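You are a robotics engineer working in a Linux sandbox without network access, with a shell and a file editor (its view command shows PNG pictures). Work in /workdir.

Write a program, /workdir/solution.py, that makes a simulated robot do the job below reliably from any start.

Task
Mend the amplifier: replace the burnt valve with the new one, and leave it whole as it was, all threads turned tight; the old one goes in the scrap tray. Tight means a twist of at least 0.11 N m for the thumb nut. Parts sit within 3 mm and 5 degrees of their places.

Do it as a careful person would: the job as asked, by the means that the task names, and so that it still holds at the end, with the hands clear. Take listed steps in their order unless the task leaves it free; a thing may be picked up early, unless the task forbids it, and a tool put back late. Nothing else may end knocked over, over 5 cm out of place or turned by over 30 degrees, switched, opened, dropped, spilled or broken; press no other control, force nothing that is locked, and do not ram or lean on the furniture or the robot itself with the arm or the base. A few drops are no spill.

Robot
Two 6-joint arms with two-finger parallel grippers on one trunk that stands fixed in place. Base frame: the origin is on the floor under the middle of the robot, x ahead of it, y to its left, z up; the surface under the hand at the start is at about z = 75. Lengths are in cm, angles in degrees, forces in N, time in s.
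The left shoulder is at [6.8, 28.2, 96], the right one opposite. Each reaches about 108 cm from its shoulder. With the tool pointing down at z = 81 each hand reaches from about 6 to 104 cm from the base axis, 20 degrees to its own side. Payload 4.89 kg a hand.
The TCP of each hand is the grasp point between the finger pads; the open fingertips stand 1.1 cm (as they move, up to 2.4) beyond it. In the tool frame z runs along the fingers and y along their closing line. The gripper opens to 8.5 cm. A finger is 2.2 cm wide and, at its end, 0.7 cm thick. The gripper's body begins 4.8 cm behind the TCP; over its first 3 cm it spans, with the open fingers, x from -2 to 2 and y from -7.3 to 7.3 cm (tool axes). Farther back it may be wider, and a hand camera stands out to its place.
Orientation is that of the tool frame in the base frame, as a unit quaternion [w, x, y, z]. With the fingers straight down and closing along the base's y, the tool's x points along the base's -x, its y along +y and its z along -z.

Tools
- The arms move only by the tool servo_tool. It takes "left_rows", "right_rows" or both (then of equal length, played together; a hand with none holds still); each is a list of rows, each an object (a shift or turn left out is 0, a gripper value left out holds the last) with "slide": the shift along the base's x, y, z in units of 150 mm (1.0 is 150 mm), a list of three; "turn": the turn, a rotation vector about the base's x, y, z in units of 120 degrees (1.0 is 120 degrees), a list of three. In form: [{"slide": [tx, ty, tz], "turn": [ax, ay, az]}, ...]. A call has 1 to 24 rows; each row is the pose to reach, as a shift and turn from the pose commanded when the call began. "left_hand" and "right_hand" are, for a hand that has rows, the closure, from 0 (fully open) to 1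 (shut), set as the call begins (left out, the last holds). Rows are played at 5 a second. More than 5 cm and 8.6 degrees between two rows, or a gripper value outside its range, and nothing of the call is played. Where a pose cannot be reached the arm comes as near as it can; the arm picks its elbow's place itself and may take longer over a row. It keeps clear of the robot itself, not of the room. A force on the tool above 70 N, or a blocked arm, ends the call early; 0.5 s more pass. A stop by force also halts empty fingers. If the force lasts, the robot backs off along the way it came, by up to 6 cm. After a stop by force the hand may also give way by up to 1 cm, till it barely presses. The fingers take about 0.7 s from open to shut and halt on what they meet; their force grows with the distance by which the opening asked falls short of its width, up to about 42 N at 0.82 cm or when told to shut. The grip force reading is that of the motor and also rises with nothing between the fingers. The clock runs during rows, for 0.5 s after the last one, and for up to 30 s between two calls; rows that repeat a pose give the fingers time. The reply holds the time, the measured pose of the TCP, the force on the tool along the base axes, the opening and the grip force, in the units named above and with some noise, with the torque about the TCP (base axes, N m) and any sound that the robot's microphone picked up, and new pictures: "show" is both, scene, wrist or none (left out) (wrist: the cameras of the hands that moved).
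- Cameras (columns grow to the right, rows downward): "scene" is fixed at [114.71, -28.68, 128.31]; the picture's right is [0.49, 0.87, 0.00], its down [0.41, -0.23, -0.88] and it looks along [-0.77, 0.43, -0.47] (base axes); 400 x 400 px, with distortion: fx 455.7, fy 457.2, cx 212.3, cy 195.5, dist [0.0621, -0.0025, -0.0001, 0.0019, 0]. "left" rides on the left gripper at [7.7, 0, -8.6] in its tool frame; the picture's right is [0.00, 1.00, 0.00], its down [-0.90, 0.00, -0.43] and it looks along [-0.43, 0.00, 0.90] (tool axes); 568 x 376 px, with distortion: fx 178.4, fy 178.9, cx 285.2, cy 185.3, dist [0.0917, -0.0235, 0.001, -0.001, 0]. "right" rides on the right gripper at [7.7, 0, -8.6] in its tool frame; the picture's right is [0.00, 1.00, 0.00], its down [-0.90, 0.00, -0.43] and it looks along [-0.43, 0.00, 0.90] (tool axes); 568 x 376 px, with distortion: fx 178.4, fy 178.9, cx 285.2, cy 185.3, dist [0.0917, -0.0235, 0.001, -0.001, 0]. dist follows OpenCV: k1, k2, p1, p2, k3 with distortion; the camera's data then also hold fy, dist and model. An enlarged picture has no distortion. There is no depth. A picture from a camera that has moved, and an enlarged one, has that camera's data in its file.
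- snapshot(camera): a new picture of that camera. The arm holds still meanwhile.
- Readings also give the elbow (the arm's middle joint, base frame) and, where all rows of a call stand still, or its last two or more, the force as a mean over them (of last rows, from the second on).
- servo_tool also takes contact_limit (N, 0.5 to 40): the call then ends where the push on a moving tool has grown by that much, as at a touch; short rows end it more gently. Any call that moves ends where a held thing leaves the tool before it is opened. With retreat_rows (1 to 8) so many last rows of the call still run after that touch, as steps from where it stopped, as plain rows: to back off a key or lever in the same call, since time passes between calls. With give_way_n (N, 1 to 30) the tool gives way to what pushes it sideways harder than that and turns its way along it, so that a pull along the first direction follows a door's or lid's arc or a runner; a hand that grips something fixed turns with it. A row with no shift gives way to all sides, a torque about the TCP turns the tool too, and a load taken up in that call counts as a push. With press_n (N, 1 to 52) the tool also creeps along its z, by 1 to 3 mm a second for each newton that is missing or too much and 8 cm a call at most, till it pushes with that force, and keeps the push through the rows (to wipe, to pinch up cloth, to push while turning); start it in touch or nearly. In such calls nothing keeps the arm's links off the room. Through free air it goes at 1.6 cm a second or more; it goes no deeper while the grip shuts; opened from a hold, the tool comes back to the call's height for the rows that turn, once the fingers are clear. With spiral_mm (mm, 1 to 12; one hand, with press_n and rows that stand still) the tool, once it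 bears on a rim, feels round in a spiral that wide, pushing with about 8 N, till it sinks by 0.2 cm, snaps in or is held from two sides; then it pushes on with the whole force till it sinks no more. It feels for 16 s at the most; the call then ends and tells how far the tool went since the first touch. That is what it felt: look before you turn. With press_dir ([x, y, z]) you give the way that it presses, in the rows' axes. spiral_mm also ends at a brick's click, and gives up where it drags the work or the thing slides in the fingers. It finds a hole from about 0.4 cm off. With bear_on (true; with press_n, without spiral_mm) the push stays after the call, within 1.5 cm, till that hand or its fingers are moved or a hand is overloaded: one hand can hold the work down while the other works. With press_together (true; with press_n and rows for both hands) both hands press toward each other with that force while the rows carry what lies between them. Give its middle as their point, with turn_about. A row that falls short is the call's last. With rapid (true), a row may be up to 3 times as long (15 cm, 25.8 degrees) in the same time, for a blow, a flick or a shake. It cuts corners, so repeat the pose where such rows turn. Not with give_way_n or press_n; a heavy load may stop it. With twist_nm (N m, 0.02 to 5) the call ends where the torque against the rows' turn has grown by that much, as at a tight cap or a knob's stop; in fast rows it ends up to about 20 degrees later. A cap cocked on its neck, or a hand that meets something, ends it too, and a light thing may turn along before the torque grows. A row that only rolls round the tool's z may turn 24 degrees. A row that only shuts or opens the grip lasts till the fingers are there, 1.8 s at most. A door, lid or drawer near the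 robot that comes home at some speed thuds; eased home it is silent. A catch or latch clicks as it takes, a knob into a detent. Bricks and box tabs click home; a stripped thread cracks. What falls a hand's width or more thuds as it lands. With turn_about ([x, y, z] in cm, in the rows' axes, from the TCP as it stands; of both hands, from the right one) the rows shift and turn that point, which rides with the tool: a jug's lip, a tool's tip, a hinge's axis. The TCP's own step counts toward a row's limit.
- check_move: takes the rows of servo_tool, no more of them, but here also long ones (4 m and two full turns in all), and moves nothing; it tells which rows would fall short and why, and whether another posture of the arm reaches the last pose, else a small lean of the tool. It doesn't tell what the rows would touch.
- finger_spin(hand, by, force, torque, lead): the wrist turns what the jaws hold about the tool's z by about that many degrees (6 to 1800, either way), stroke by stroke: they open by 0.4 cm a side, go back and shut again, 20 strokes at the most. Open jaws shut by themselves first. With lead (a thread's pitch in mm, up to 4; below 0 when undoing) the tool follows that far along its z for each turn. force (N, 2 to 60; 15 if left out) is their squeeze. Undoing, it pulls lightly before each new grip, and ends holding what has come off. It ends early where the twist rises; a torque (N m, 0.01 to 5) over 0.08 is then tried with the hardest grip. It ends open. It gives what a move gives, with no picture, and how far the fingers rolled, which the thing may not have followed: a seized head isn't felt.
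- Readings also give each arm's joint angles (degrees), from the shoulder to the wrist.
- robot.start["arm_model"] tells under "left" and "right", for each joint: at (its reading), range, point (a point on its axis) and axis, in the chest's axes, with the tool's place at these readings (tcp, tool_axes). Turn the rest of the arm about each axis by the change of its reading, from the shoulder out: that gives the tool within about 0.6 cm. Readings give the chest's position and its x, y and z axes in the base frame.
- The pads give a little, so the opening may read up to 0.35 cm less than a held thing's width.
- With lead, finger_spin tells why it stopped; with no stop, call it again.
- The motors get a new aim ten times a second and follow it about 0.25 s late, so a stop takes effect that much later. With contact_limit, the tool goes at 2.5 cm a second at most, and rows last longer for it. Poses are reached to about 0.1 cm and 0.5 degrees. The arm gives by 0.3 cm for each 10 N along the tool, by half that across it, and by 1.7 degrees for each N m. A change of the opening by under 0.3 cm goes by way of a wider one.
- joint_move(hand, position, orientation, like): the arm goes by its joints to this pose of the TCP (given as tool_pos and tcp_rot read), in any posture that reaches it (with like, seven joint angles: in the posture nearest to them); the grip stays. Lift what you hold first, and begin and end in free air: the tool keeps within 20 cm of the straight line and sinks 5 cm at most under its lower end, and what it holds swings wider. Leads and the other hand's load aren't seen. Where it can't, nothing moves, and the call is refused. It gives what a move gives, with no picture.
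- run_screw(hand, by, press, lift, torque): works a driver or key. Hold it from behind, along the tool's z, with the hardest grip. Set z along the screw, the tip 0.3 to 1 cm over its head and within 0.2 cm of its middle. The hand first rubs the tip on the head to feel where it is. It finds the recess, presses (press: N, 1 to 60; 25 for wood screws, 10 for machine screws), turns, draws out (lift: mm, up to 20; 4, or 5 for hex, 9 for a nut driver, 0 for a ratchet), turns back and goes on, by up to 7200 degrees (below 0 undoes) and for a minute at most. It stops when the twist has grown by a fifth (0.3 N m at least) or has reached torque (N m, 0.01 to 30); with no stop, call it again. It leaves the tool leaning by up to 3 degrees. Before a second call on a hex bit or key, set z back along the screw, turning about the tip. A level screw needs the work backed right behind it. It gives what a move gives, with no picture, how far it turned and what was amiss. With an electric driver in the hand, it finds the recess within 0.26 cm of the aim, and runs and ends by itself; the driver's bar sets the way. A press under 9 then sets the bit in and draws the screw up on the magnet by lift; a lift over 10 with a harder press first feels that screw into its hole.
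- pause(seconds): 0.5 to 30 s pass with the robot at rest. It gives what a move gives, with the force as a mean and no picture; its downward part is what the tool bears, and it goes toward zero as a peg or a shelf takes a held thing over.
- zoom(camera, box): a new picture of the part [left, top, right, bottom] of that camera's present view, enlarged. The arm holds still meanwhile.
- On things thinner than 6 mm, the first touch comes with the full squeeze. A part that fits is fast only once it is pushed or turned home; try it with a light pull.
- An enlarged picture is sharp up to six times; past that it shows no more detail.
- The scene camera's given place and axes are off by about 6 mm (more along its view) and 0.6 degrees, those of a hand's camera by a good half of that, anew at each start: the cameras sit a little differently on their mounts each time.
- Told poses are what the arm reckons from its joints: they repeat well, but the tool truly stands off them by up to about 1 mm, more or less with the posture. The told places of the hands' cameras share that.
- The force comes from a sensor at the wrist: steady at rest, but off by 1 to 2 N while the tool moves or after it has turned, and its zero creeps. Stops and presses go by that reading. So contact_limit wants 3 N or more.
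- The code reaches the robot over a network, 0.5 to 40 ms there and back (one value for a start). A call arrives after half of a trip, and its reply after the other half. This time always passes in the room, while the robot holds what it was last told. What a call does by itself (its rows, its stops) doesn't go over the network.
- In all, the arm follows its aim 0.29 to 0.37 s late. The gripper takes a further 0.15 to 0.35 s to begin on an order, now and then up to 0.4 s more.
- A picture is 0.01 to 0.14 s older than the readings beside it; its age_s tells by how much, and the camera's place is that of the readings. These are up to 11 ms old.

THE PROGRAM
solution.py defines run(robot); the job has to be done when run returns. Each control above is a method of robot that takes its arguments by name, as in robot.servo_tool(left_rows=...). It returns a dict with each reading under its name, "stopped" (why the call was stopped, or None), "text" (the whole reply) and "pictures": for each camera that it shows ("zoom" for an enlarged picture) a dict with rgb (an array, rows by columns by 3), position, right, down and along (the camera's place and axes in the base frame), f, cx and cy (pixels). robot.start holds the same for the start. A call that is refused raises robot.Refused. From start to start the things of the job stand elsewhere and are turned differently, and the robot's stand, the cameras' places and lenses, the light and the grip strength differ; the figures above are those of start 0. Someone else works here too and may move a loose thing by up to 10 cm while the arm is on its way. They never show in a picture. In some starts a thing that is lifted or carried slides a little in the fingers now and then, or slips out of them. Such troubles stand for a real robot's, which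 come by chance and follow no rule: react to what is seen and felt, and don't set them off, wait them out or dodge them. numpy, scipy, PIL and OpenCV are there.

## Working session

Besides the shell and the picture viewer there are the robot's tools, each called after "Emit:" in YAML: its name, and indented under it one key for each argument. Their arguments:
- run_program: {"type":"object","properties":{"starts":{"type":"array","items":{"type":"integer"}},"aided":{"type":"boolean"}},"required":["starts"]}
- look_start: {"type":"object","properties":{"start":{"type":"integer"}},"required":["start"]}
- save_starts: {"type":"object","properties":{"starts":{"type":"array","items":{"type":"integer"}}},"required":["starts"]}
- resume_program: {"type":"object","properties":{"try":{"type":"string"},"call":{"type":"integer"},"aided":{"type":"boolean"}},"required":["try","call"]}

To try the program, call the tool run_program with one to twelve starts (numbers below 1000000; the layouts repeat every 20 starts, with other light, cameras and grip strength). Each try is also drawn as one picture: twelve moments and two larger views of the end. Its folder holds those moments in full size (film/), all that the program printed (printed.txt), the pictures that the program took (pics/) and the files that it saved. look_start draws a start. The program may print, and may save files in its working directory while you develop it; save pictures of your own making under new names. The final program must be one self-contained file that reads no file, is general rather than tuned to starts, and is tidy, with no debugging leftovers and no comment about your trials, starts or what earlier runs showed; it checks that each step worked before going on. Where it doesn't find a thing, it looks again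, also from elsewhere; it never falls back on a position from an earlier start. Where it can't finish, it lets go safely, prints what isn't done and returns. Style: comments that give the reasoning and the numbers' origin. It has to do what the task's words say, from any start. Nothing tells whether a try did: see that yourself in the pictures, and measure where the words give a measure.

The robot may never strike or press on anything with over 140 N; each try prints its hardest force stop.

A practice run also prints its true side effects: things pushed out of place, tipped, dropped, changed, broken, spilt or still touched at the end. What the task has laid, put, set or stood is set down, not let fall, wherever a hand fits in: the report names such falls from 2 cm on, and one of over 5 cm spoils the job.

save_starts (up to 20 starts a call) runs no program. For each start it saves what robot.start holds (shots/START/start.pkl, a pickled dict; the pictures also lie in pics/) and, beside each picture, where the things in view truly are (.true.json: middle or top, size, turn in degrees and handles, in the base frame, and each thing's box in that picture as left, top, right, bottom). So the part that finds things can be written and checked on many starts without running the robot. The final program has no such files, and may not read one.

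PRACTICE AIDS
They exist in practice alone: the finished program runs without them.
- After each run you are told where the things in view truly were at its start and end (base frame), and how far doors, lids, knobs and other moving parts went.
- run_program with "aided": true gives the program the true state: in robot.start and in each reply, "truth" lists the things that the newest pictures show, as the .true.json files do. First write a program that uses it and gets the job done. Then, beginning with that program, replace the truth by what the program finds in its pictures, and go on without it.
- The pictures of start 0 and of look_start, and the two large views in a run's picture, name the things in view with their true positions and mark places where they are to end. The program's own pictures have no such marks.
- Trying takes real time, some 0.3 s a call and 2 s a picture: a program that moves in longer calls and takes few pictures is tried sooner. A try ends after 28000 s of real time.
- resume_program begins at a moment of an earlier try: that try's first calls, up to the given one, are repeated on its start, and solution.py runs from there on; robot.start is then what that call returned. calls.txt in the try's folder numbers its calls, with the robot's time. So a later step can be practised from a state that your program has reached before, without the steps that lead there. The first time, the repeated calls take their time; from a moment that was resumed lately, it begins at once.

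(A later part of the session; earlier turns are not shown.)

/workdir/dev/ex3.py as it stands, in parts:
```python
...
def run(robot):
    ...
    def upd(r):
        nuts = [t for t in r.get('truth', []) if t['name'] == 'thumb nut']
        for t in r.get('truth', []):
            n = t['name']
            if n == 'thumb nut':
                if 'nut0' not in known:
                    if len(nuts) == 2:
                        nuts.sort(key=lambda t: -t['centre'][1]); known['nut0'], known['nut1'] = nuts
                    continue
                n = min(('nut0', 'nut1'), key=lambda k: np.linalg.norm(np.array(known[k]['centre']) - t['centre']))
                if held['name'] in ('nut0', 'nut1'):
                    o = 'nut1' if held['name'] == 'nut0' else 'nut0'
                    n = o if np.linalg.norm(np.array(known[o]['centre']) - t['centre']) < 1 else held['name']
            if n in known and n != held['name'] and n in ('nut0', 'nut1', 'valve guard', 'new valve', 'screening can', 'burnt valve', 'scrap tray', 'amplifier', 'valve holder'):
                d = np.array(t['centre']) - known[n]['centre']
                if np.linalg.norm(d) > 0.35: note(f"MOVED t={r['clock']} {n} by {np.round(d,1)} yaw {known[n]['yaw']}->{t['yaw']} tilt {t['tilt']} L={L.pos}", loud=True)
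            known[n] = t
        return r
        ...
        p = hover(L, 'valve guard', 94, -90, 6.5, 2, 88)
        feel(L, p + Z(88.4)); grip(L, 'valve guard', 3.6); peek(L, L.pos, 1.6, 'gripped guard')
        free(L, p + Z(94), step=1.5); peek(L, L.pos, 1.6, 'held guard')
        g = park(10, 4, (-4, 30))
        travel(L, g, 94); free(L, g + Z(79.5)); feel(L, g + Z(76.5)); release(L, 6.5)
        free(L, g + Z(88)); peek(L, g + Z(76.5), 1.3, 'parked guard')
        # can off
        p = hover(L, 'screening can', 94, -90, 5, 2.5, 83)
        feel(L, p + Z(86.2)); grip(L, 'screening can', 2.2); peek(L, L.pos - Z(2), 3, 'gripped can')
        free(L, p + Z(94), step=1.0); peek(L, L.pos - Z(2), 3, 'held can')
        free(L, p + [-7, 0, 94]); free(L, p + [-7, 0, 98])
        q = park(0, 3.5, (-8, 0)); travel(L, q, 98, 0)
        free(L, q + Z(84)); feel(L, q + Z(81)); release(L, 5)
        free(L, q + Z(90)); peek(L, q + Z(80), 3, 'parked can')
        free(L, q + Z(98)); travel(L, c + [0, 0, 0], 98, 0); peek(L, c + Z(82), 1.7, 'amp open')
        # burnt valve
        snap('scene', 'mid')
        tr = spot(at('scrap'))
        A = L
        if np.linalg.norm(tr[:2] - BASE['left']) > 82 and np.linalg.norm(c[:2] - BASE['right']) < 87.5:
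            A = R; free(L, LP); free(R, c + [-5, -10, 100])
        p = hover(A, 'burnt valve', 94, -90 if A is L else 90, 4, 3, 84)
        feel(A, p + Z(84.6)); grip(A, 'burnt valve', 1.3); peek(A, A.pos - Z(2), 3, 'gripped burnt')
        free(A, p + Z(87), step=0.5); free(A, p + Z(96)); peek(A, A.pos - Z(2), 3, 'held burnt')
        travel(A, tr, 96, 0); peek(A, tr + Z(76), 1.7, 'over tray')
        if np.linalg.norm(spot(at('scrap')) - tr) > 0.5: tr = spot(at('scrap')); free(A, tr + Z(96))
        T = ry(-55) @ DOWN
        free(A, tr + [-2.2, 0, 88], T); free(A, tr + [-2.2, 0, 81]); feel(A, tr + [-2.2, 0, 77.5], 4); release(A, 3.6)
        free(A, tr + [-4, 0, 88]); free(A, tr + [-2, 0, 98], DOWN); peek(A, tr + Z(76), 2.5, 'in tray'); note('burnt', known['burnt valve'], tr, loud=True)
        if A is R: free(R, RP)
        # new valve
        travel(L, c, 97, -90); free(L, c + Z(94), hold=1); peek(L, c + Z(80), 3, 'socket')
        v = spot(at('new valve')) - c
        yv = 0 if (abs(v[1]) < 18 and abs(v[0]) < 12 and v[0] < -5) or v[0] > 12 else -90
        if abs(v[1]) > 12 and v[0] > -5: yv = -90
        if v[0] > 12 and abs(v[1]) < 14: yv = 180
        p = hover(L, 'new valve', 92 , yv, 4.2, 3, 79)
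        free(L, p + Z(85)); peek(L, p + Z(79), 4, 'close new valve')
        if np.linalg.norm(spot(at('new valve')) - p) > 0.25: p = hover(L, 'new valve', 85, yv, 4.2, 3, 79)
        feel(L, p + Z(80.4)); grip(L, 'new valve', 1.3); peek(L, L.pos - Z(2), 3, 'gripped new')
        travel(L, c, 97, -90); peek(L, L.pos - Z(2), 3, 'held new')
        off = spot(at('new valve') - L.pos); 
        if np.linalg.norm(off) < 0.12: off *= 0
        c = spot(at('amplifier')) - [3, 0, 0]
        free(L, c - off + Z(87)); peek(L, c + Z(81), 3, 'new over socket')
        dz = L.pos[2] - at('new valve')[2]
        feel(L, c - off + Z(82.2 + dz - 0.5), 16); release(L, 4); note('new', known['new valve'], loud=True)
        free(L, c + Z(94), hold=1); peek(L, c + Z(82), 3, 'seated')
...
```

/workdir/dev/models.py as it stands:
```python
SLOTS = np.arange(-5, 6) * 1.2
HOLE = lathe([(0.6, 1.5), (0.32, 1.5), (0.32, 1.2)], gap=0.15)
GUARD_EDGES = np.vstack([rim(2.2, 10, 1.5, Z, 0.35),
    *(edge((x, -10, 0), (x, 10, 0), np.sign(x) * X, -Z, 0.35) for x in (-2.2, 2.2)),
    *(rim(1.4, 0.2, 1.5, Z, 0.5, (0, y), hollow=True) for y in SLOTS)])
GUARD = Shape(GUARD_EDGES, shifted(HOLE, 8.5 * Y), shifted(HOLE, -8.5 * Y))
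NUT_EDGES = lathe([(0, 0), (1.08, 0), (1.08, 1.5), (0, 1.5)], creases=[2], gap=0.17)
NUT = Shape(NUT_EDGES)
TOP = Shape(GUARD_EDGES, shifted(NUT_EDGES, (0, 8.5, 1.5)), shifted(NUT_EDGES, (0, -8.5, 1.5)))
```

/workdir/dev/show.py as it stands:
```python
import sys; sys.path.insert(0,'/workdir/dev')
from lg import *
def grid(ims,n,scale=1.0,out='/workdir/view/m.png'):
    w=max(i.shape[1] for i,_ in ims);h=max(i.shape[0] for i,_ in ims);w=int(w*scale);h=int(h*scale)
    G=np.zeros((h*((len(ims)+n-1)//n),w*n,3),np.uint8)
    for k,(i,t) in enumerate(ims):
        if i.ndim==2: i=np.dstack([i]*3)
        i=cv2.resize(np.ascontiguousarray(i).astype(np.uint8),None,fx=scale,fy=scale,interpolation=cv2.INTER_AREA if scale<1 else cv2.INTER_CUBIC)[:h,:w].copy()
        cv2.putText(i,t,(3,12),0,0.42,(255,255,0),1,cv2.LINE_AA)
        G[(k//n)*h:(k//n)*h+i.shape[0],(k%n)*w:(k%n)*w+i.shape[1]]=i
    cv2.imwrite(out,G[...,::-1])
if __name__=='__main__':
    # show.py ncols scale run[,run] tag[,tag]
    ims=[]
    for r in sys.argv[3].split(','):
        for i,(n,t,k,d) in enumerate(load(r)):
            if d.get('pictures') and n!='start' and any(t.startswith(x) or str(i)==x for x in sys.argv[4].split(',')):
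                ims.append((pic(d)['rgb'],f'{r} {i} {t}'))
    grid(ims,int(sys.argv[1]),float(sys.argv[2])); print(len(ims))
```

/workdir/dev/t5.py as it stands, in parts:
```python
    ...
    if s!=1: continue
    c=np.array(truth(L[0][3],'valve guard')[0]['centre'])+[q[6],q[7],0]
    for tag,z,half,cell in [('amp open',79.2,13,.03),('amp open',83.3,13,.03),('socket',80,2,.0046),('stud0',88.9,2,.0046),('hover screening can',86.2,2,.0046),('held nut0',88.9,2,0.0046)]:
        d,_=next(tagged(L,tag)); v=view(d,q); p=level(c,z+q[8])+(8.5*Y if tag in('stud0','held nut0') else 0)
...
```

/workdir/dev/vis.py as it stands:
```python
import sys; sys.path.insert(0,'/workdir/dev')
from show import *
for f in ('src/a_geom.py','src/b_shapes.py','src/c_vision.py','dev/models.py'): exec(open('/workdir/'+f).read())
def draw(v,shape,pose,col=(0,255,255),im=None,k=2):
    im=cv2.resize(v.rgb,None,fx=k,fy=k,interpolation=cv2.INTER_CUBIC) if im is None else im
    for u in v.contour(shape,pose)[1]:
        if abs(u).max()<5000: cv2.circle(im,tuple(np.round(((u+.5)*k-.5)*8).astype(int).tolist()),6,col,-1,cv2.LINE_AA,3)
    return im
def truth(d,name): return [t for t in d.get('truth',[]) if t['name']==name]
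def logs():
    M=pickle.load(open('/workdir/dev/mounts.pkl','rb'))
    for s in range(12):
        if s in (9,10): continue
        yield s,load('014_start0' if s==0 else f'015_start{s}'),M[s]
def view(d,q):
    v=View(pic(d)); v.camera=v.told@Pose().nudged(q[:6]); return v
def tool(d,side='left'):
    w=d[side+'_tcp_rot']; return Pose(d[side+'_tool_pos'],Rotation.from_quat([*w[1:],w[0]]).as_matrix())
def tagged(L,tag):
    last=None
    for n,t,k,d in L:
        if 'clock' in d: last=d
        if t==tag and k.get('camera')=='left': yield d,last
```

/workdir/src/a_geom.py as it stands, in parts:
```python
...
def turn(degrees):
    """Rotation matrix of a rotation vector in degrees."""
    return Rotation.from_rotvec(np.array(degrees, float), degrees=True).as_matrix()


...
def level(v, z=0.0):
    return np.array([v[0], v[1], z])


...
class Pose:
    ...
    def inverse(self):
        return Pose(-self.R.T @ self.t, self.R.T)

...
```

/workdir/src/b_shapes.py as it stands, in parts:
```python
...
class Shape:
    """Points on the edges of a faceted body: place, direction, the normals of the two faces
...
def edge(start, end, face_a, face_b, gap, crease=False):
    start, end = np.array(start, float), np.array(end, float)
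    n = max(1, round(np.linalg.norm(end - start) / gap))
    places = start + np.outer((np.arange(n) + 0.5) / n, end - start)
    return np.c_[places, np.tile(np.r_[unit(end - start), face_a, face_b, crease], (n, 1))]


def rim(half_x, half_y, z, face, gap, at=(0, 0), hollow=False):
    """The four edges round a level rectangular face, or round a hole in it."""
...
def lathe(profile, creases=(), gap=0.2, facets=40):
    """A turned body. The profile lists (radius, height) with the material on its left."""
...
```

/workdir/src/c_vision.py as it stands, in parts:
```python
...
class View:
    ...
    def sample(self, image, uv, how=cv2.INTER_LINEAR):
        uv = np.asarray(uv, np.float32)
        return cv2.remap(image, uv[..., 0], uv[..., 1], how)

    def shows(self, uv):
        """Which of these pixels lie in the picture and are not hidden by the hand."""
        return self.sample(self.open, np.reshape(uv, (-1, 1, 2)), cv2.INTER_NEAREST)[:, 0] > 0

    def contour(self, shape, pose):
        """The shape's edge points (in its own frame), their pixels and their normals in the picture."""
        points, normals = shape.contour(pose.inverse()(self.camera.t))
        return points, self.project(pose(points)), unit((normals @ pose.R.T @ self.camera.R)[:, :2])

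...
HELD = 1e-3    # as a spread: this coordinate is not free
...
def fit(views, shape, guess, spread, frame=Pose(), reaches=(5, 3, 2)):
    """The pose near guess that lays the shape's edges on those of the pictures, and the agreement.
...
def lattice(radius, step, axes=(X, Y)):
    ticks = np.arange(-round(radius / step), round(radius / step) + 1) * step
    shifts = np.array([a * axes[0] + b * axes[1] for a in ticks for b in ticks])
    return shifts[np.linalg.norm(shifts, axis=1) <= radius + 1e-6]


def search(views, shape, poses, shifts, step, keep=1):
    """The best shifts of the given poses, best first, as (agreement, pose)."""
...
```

View /workdir/view/m.png

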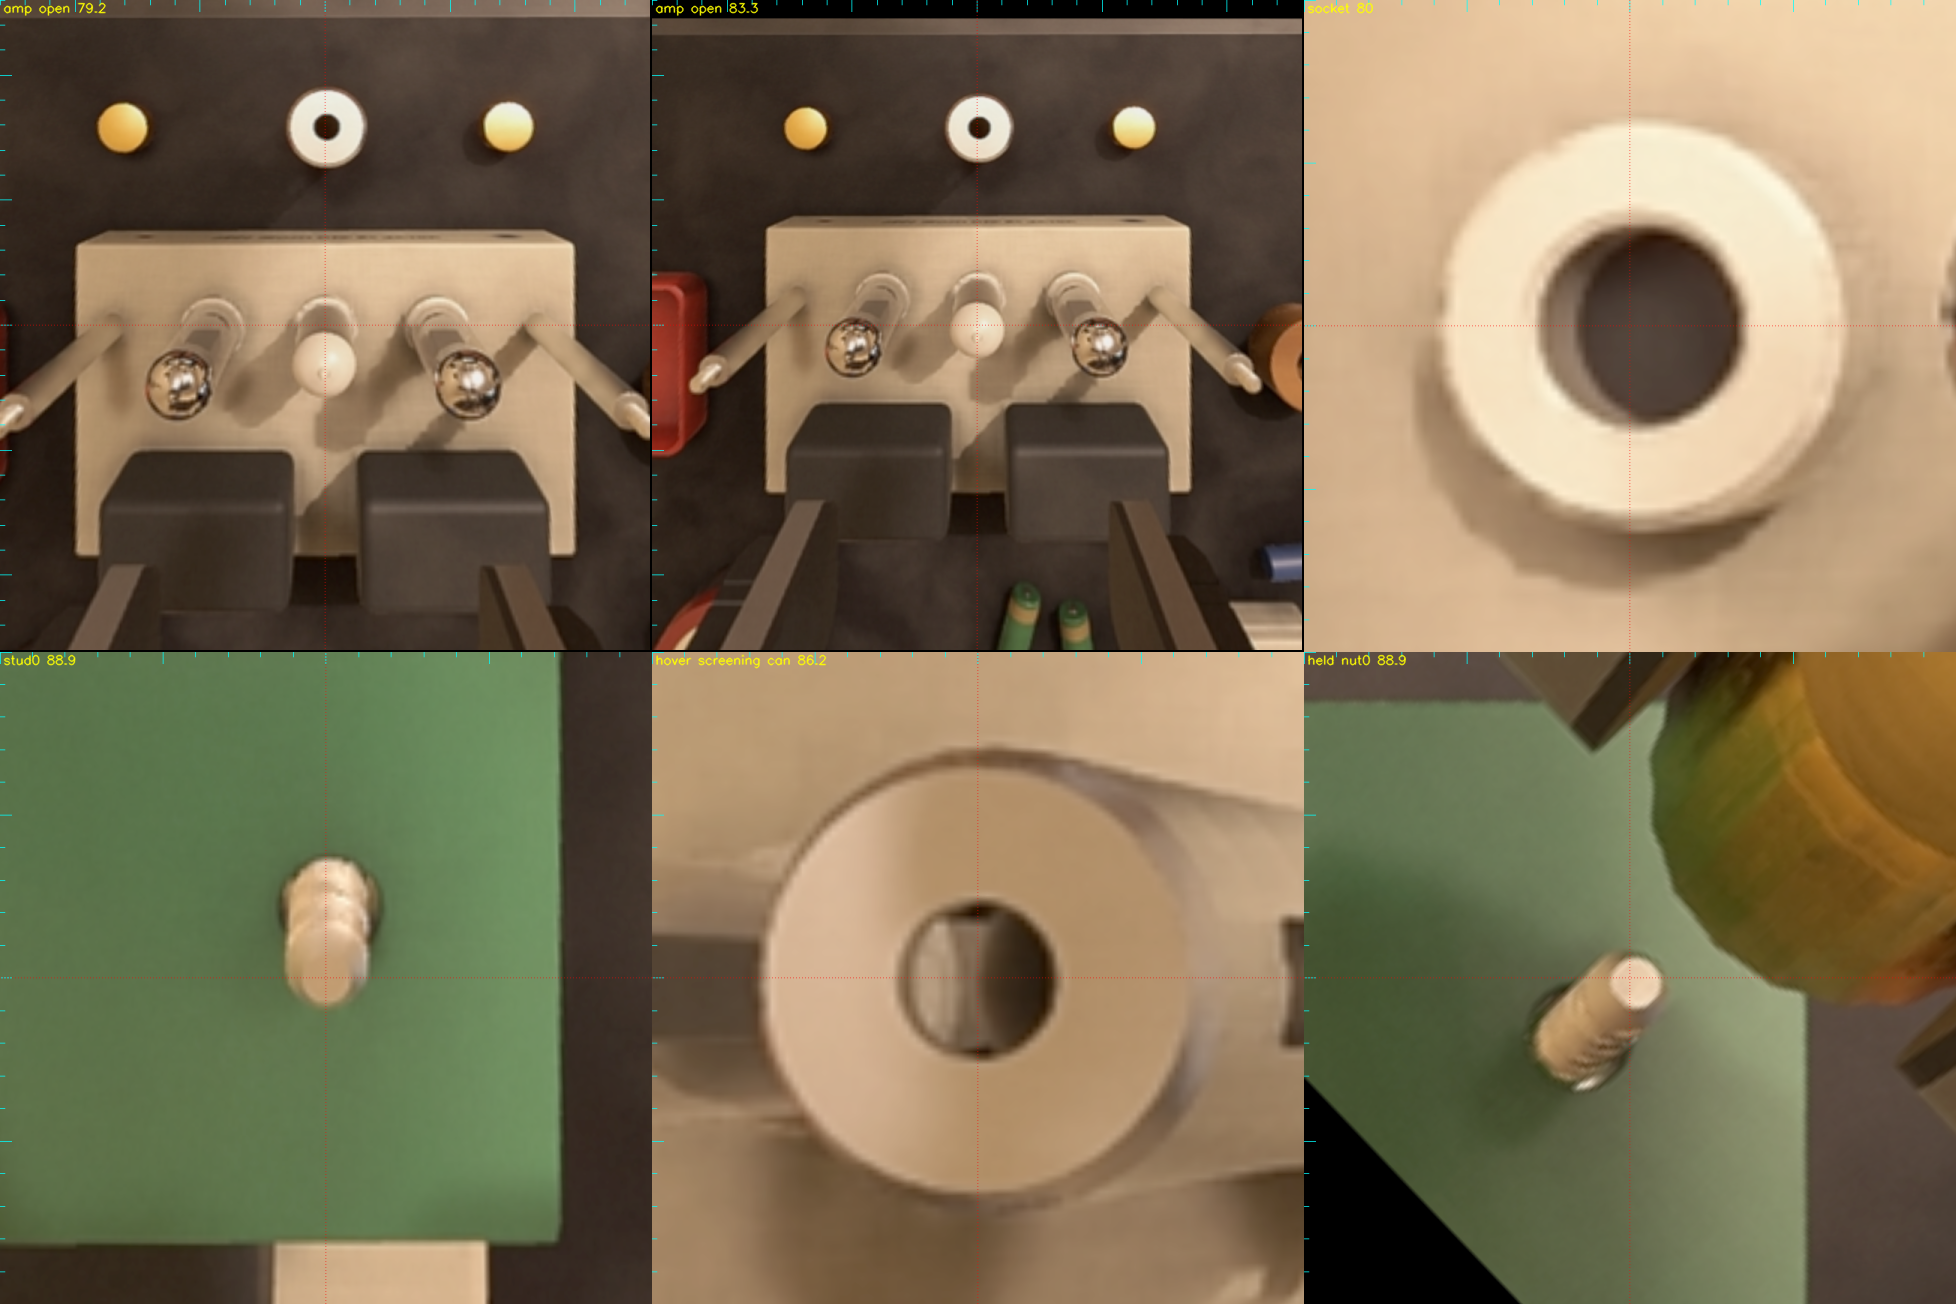

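```bash
cd /workdir; cat > dev/t6.py <<'E'
from vis import *
from scipy.optimize import minimize
D={k:[] for k in('amp','socket','stud','can','nut','valve','burnt')}
for s,L,q in logs():
    c=level(truth(L[0][3],'valve guard')[0]['centre'],75)+q[6:9]
    def add(k,tag,p,first=True):
        for d,_ in tagged(L,tag):
            if p is None:
                t=truth(d,'new valve')[0]['centre']; pp=level(t,75)+q[6:9]
            else: pp=p
            D[k].append((view(d,q),Pose(pp)))
            if first: break
    add('amp','amp open',c); add('amp','socket',c); add('amp','hover screening can',c)
    add('socket','socket',c); add('stud','stud0',c+8.5*Y); add('stud','held nut0',c+8.5*Y); add('stud','held nut1',c-8.5*Y)
    add('can','hover screening can',c+4.2*Z); add('can','gripped can',c+4.2*Z)
    add('nut','hover nut0',c+8.5*Y+13*Z); add('nut','hover nut1',c-8.5*Y+13*Z)
    add('valve','close new valve',None); add('valve','hover new valve',None); add('valve','gripped new',None)
    add('burnt','hover burnt valve',c+4.3*Z); add('burnt','gripped burnt',c+4.3*Z)
def box(x0,x1,y0,y1,z0,z1,gap):
    at=((x0+x1)/2,(y0+y1)/2); hx,hy=(x1-x0)/2,(y1-y0)/2
    return np.vstack([rim(hx,hy,z1,Z,gap,at),rim(hx,hy,z0,-Z,gap,at),*[edge((at[0]+a*hx,at[1]+b*hy,z0),(at[0]+a*hx,at[1]+b*hy,z1),a*X,b*Y,gap) for a in(-1,1) for b in (-1,1)]])
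B={'amp':(lambda p:Shape(box(p[0],p[1],-p[2],p[2],p[3],p[4],.4),box(p[5],p[6],p[7],p[8],p[4],p[9],.4),box(p[5],p[6],-p[8],-p[7],p[4],p[9],.4)),[-3.25,9.25,10,0.2,4.2,5,8.6,1.2,7.6,8.3]),
 'socket':(lambda p:Shape(lathe([(p[0],4.2),(p[0],p[2]),(p[1],p[2]),(p[1],4.2)],[1,2],gap=.12)),[1.22,.63,4.85]),
 'stud':(lambda p:Shape(lathe([(p[0],13.1),(p[0],p[1]),(p[2],p[3]),(0,p[3])],[2],gap=.05)),[.25,13.75,.16,13.9]),
 'can':(lambda p:Shape(lathe([(0,0),(p[0],0),(p[0],p[1]),(p[2],p[3]),(p[4],p[3]),(p[4],6.8)],[3,4])),[1.5,6.85,1.32,7,.5]),
 'nut':(lambda p:Shape(lathe([(0,0),(p[0],0),(p[0],p[1]),(p[2],p[3]),(0,p[3])],[3])),[1.09,1.45,1.06,1.5]),
 'valve':(lambda p:Shape(lathe([(0,.6),(.85,.6),(p[0],p[1]),(p[0],p[2]),(p[3],p[4]),(p[5],p[6]),(.2,5.33),(0,5.33)],[3]),lathe([(0,p[8]-.05),(p[7],p[8]-.05),(p[7],p[8]),(0,p[8])])),[1.05,.85,4.5,.93,4.9,.6,5.2,.92,1.75])}
B['burnt']=B['valve']
ims=[]
for k,(mk,p0) in B.items():
    p=np.array(p0,float)
    def cost(p):
        sh=mk(p); tot=0
        for v,pose in D[k]:
            P,uv,n=v.contour(sh,pose)
            g=np.linalg.norm(v.sample(v.smooth,(uv+n*.7)[:,None])-v.sample(v.smooth,(uv-n*.7)[:,None]),axis=2)[:,0]*v.shows(uv+2*n)*v.shows(uv-2*n)
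            tot+=np.mean(np.sqrt(g+.02))
        return -tot/len(D[k])
    for st in (.08,.04,.02,.01,.01):
        for i in range(len(p)):
            cs=[cost(p+np.eye(len(p))[i]*st*j) for j in(-2,-1,0,1,2)]; p[i]+=st*(np.argmin(cs)-2)
    sh=mk(p); R=[fit([v],sh,pose,[.3,.3,HELD,HELD,HELD,HELD]) for v,pose in D[k]]
    e=np.array([(r[0].t-pose.t)[:2] for r,(v,pose) in zip(R,D[k])])
    print(k,np.round(p,2),'err',np.round(e.mean(0),3),np.round(e.std(0),3),np.round(abs(e).max(0),2),'agree',np.round(np.percentile([r[1] for r in R],[0,50,100]),2))
    ims+=[(draw(v,sh,pose),k) for v,pose in D[k][3:5]]
grid(ims[:12],3,0.55)
E
python3 dev/t6.py
```

```text
amp [-3.23  9.27  9.98  0.25  4.12  4.96  8.71  1.38  7.64  8.3 ] err [0.003 0.005] [0.039 0.035] [0.15 0.08] agree [0.55 0.63 0.72]
socket [1.24 0.63 4.81] err [0.013 0.001] [0.012 0.025] [0.03 0.05] agree [0.87 0.94 0.95]<string>:51: RuntimeWarning: divide by zero encountered in scalar divide
Traceback (most recent call last):
  File "/workdir/dev/t6.py", line 41, in <module>
    cs=[cost(p+np.eye(len(p))[i]*st*j) for j in(-2,-1,0,1,2)]; p[i]+=st*(np.argmin(cs)-2)
        ~~~~^^^^^^^^^^^^^^^^^^^^^^^^^^
  File "/workdir/dev/t6.py", line 33, in cost
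    sh=mk(p); tot=0
  File "/workdir/dev/t6.py", line 24, in <lambda>
    'stud':(lambda p:Shape(lathe([(p[0],13.1),(p[0],p[1]),(p[2],p[3]),(0,p[3])],[2],gap=.05)),[.25,13.75,.16,13.9]),
                           ~~~~~^^^^^^^^^^^^^^^^^^^^^^^^^^^^^^^^^^^^^^^^^^^^^^^^^^^^^^^^^^^^
  File "<string>", line 51, in lathe
OverflowError: cannot convert float infinity to integer
```

View /workdir/view/m.png

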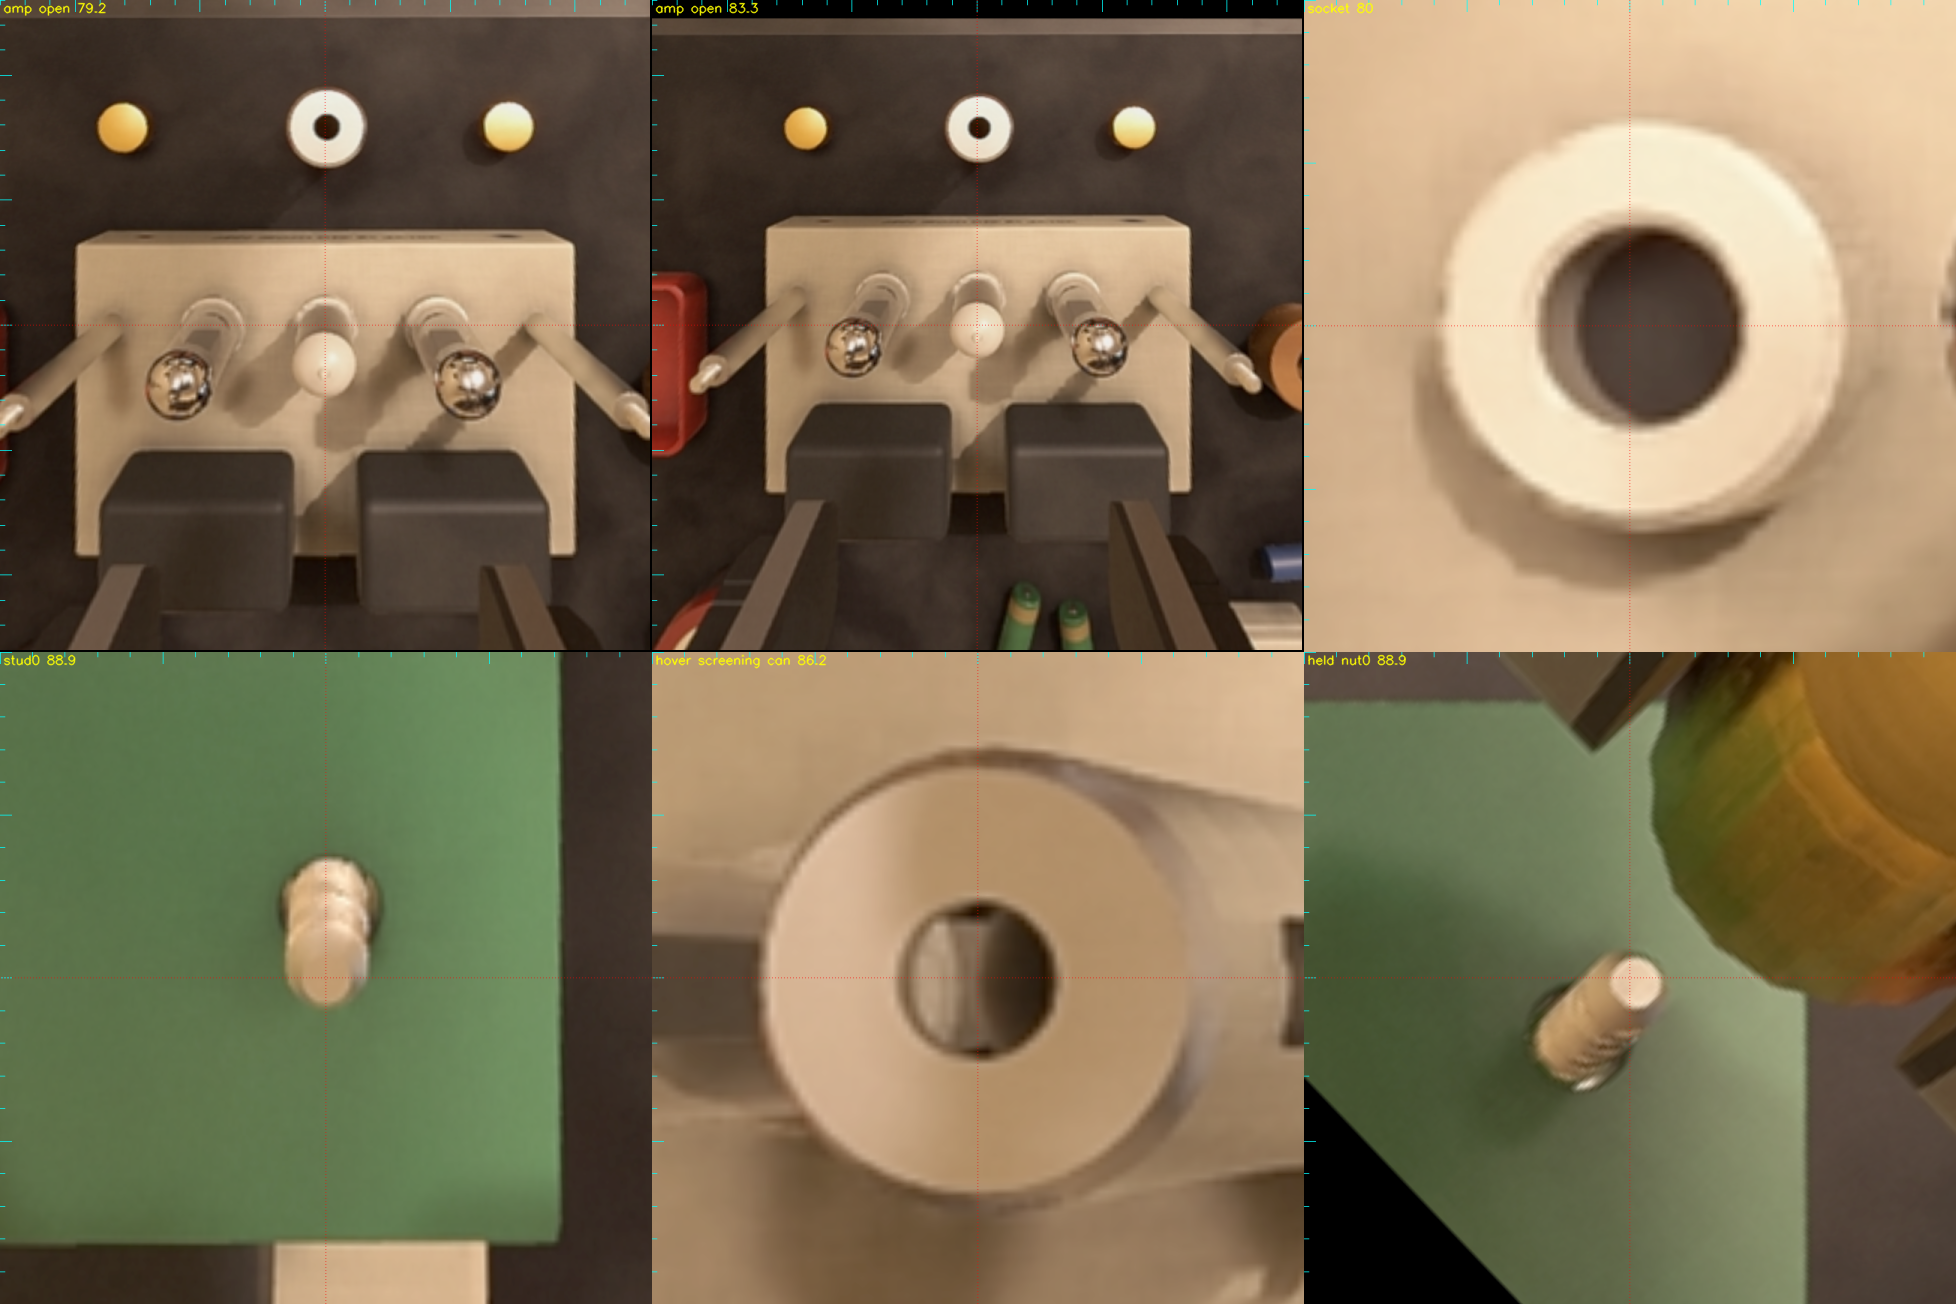

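```bash
cd /workdir; sed -i 's/for st in (.08,.04,.02,.01,.01):/for st in ((.02,.01,.01) if k in ("stud","nut") else (.05,.03,.02,.01,.01)):/' dev/t6.py; python3 dev/t6.py && python3 -c "
import cv2;i=cv2.imread('/workdir/view/m.png');print(i.shape)"
```

```text
amp [-3.23  9.26  9.96  0.16  4.15  4.96  8.71  1.37  7.64  8.3 ] err [0.004 0.007] [0.04  0.035] [0.15 0.08] agree [0.55 0.63 0.72]
socket [1.24 0.63 4.81] err [0.013 0.001] [0.012 0.025] [0.03 0.05] agree [0.87 0.94 0.95]
stud [ 0.25 13.68  0.16 13.89] err [ 0.002 -0.003] [0.019 0.02 ] [0.04 0.04] agree [0.49 0.72 0.84]
can [1.44 6.78 1.3  7.03 0.51] err [0.01  0.006] [0.023 0.019] [0.05 0.04] agree [0.65 0.72 0.79]
nut [1.07 1.45 1.05 1.48] err [0.003 0.001] [0.017 0.015] [0.04 0.04] agree [0.79 0.83 0.87]
valve [1.04 0.74 4.46 0.83 4.8  0.6  5.2  0.93 1.78] err [0.037 0.021] [0.035 0.039] [0.1  0.13] agree [0.6  0.68 0.78]
burnt [1.04 0.78 4.48 0.93 4.95 0.69 5.2  0.84 1.93] err [0.016 0.009] [0.033 0.023] [0.06 0.05] agree [0.53 0.57 0.62]
(1656, 1872, 3)
```

View /workdir/view/m.png

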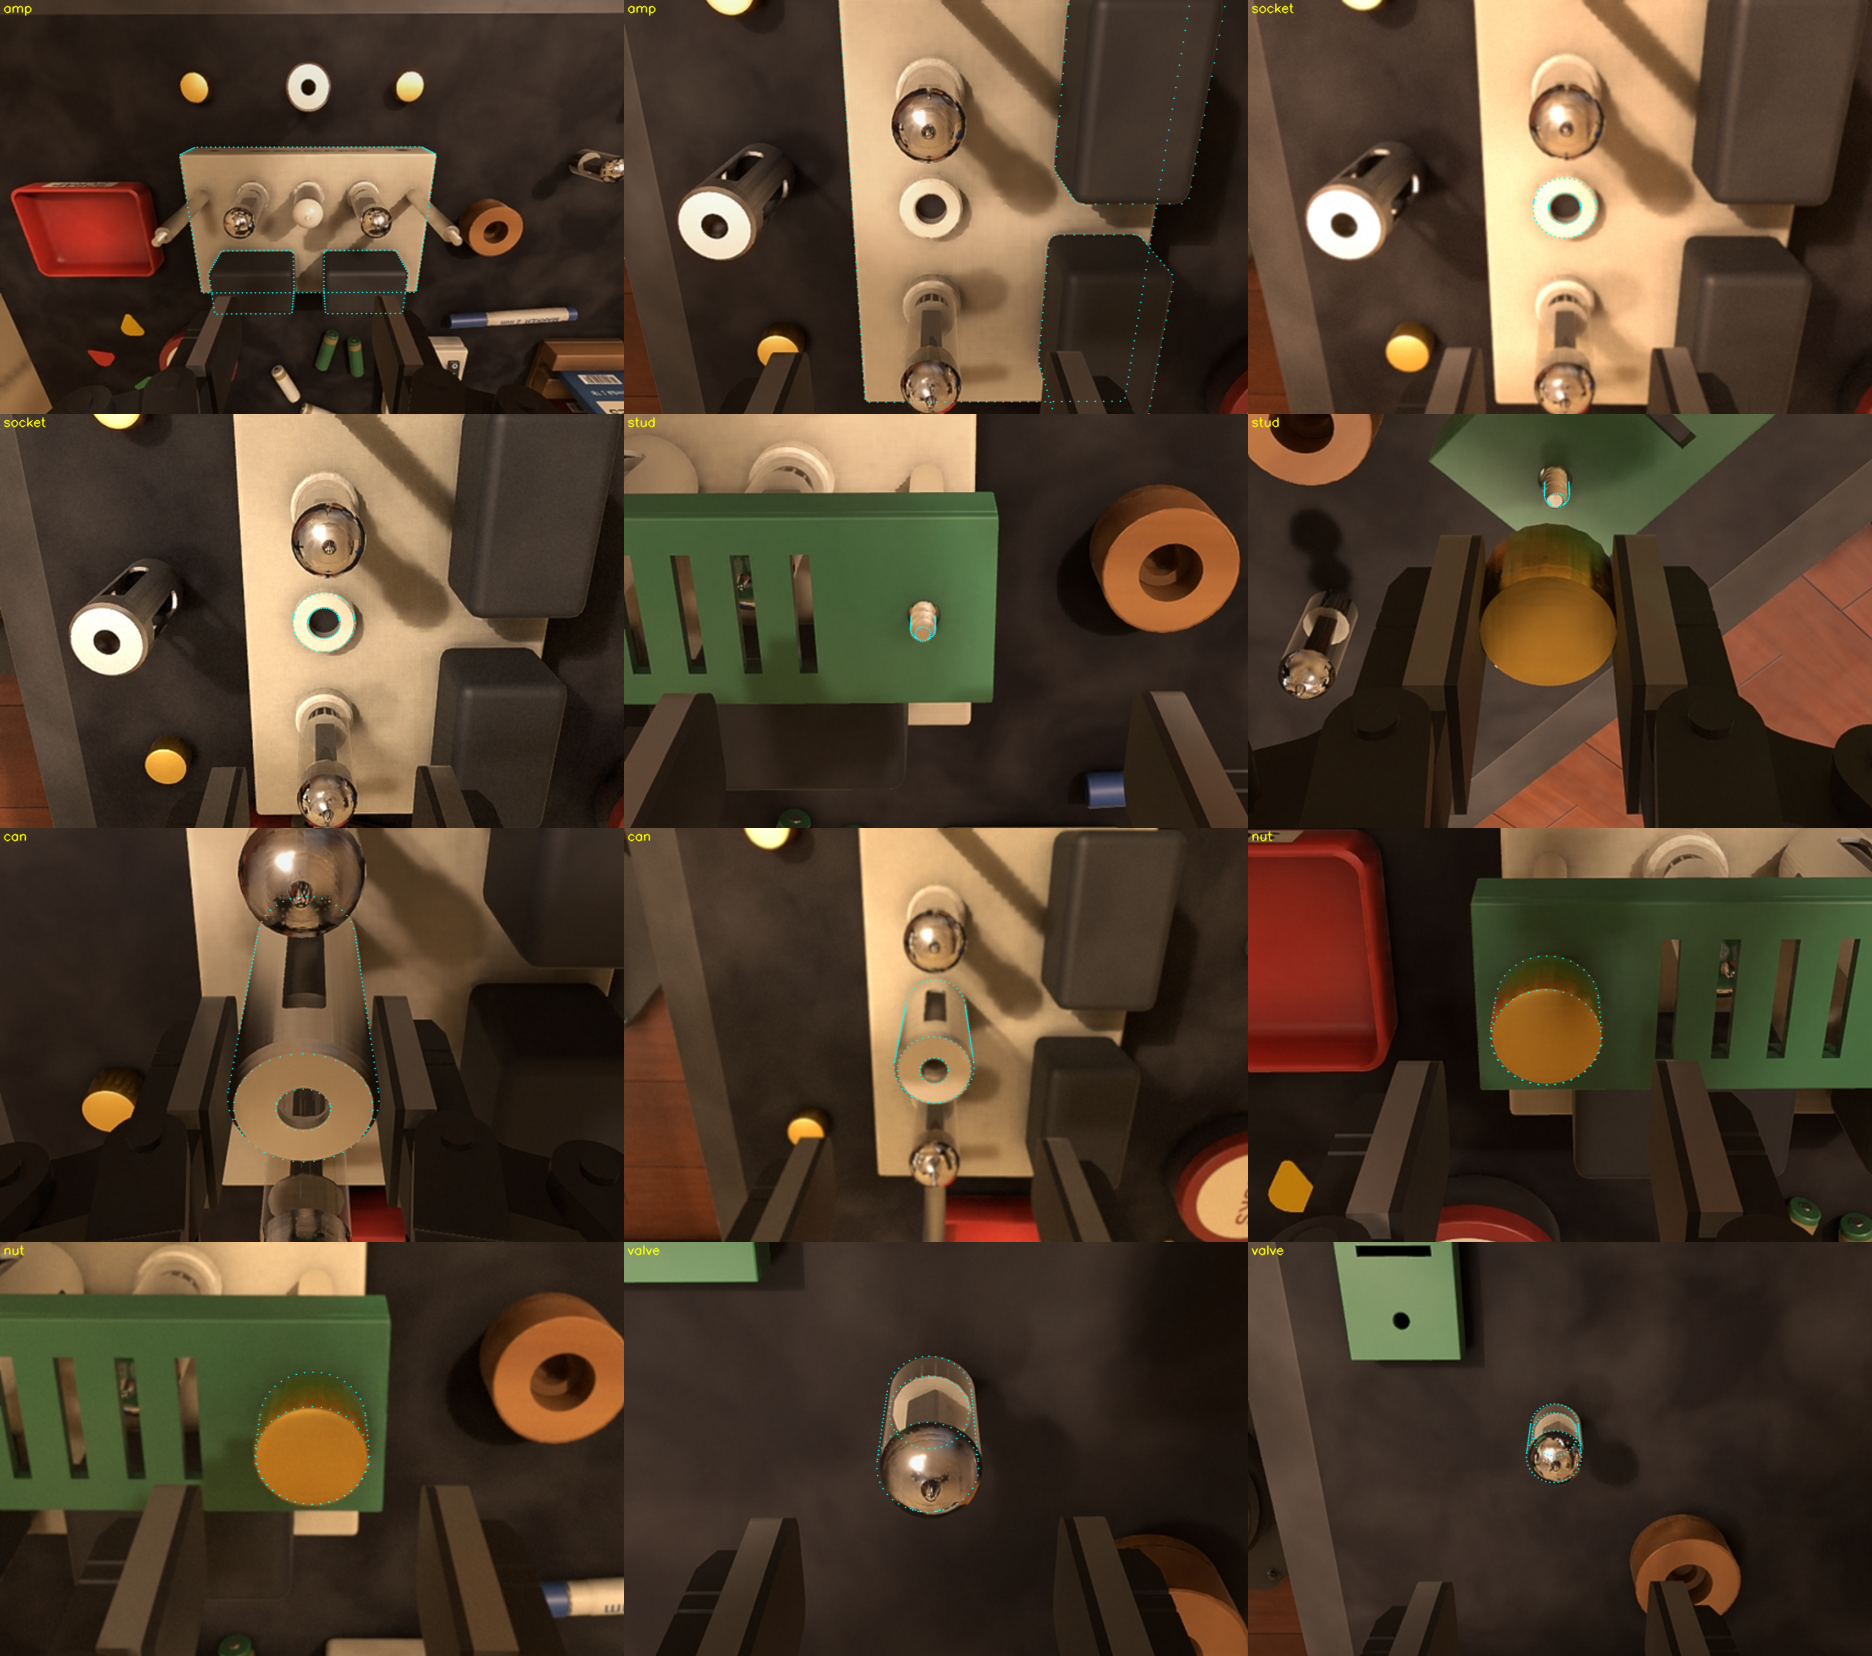

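```bash
cd /workdir; cat >> src/b_shapes.py <<'E'
def block(x0, x1, y0, y1, z0, z1, gap):
    at, half = ((x0 + x1) / 2, (y0 + y1) / 2), ((x1 - x0) / 2, (y1 - y0) / 2)
    uprights = [edge((x, y, z0), (x, y, z1), a * X, b * Y, gap)
                for x, a in ((x0, -1), (x1, 1)) for y, b in ((y0, -1), (y1, 1))]
    return np.vstack([rim(*half, z0, -Z, gap, at), rim(*half, z1, Z, gap, at), *uprights])


E
cat >> dev/models.py <<'E'
NUT_EDGES = lathe([(0, 0), (1.07, 0), (1.07, 1.48), (0, 1.48)], creases=[2], gap=0.17)
NUT = Shape(NUT_EDGES)
CAN = Shape(lathe([(0, 0), (1.44, 0), (1.44, 6.8), (1.3, 7.02), (0.51, 7.02), (0.51, 6.8)], creases=[3, 4], gap=0.25))
GLASS = lathe([(0, 0.6), (0.85, 0.6), (1.04, 0.78), (1.04, 4.47), (0.92, 4.9), (0.62, 5.2), (0.2, 5.33), (0, 5.33)], creases=[3])
VALVE = Shape(GLASS, lathe([(0, 1.75), (0.93, 1.75), (0.93, 1.8)]))
BURNT = Shape(GLASS)
E
cat > dev/t7.py <<'E'
from vis import *
ims=[]
FLIP=np.diag([-1.,1,-1])
for name,sh,tags,h,nom in [('thumb nut',NUT,['held nut0','held2 nut0','held2 nut1','gripped2 nut0'],1.5,2.6),('screening can',CAN,['held can','held can2','gripped can2'],7,7),('new valve',VALVE,['gripped new','held new','new over socket'],5.7,5.35),('valve guard',GUARD,['held guard','held guard2'],1.5,2.2)]:
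  for tag in tags:
    E=[]
    for s,L,q in logs():
        for d,last in tagged(L,tag):
            T=tool(last); v=view(d,q)
            t=min(truth(d,name),key=lambda t:np.linalg.norm(np.array(t['centre'])-T.t),default=None)
            if t is None or np.linalg.norm(np.array(t['centre'])-T.t)>5: continue
            foot=T.inverse()(np.array(t['centre'])-h/2*Z+q[6:9])
            g=Pose([0,0,nom],FLIP@(turn([0,0,90]) if sh is GUARD else np.eye(3)))
            sc,p=search([v],sh,[T@g],lattice(.8,.08,(T.R[:,0],T.R[:,2])),.08)[0]
            p,a=fit([v],sh,T.inverse()@p,[.2,.05,.2,.5,2,.5],T)
            e=np.r_[p.t-foot,math.degrees(p.R[0,2]),a]; E.append(e)
            if abs(e[0])>.12 or abs(e[2])>.25 : ims.append((draw(v,sh,T@p),f'{s} {tag} {np.round(e,2)} {t["tilt"]}'))
    E=np.array(E); print(tag,len(E),'mean',np.round(E.mean(0),2),'sd',np.round(E.std(0),2),'max',np.round(abs(E).max(0),2),'min a',E[:,4].min().round(2))
print(len(ims)); grid(ims[:9],3,.55)
E
python3 dev/t7.py
```

```text
held nut0 10 mean [-0.06 -0.    0.12 -1.25  0.8 ] sd [0.03 0.03 0.03 0.15 0.03] max [0.12 0.07 0.17 1.49 0.83] min a 0.72
held2 nut0 9 mean [-0.05 -0.01  0.11 -0.68  0.77] sd [0.06 0.03 0.06 0.65 0.09] max [0.19 0.06 0.19 2.   0.84] min a 0.53
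held2 nut1 9 mean [-0.05 -0.    0.07 -1.35  0.73] sd [0.04 0.02 0.04 0.35 0.08] max [0.1  0.03 0.15 1.78 0.8 ] min a 0.51
gripped2 nut0 9 mean [-0.03  0.01  0.11 -1.16  0.82] sd [0.1  0.03 0.12 0.74 0.06] max [0.23 0.05 0.22 3.11 0.88] min a 0.68
held can 10 mean [ 0.02  0.01 -0.   -0.03  0.85] sd [0.03 0.03 0.04 0.19 0.03] max [0.06 0.06 0.08 0.49 0.87] min a 0.8
held can2 10 mean [ 0.04  0.03 -0.02 -0.22  0.86] sd [0.03 0.03 0.03 0.27 0.02] max [0.08 0.08 0.07 0.87 0.88] min a 0.8
gripped can2 10 mean [ 0.04  0.04 -0.02 -0.31  0.86] sd [0.03 0.04 0.02 0.22 0.02] max [0.09 0.1  0.07 0.74 0.88] min a 0.83
gripped new 10 mean [-0.    0.02  0.07 -0.68  0.82] sd [0.04 0.03 0.11 0.75 0.02] max [0.06 0.06 0.21 2.27 0.87] min a 0.77
held new 10 mean [-0.03  0.01  0.   -0.    0.66] sd [0.04 0.04 0.08 0.29 0.02] max [0.08 0.09 0.19 0.71 0.7 ] min a 0.63
new over socket 10 mean [-0.01  0.02 -0.   -0.01  0.69] sd [0.04 0.03 0.09 0.17 0.03] max [0.08 0.07 0.24 0.39 0.73] min a 0.66
held guard 10 mean [ 0.31 -0.    0.03  0.09  0.68] sd [0.5  0.02 0.04 0.35 0.03] max [0.85 0.03 0.07 0.64 0.72] min a 0.6
held guard2 8 mean [-0.08 -0.02  0.03 -0.01  0.77] sd [0.15 0.03 0.04 0.3  0.05] max [0.37 0.05 0.08 0.57 0.85] min a 0.72
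11
```

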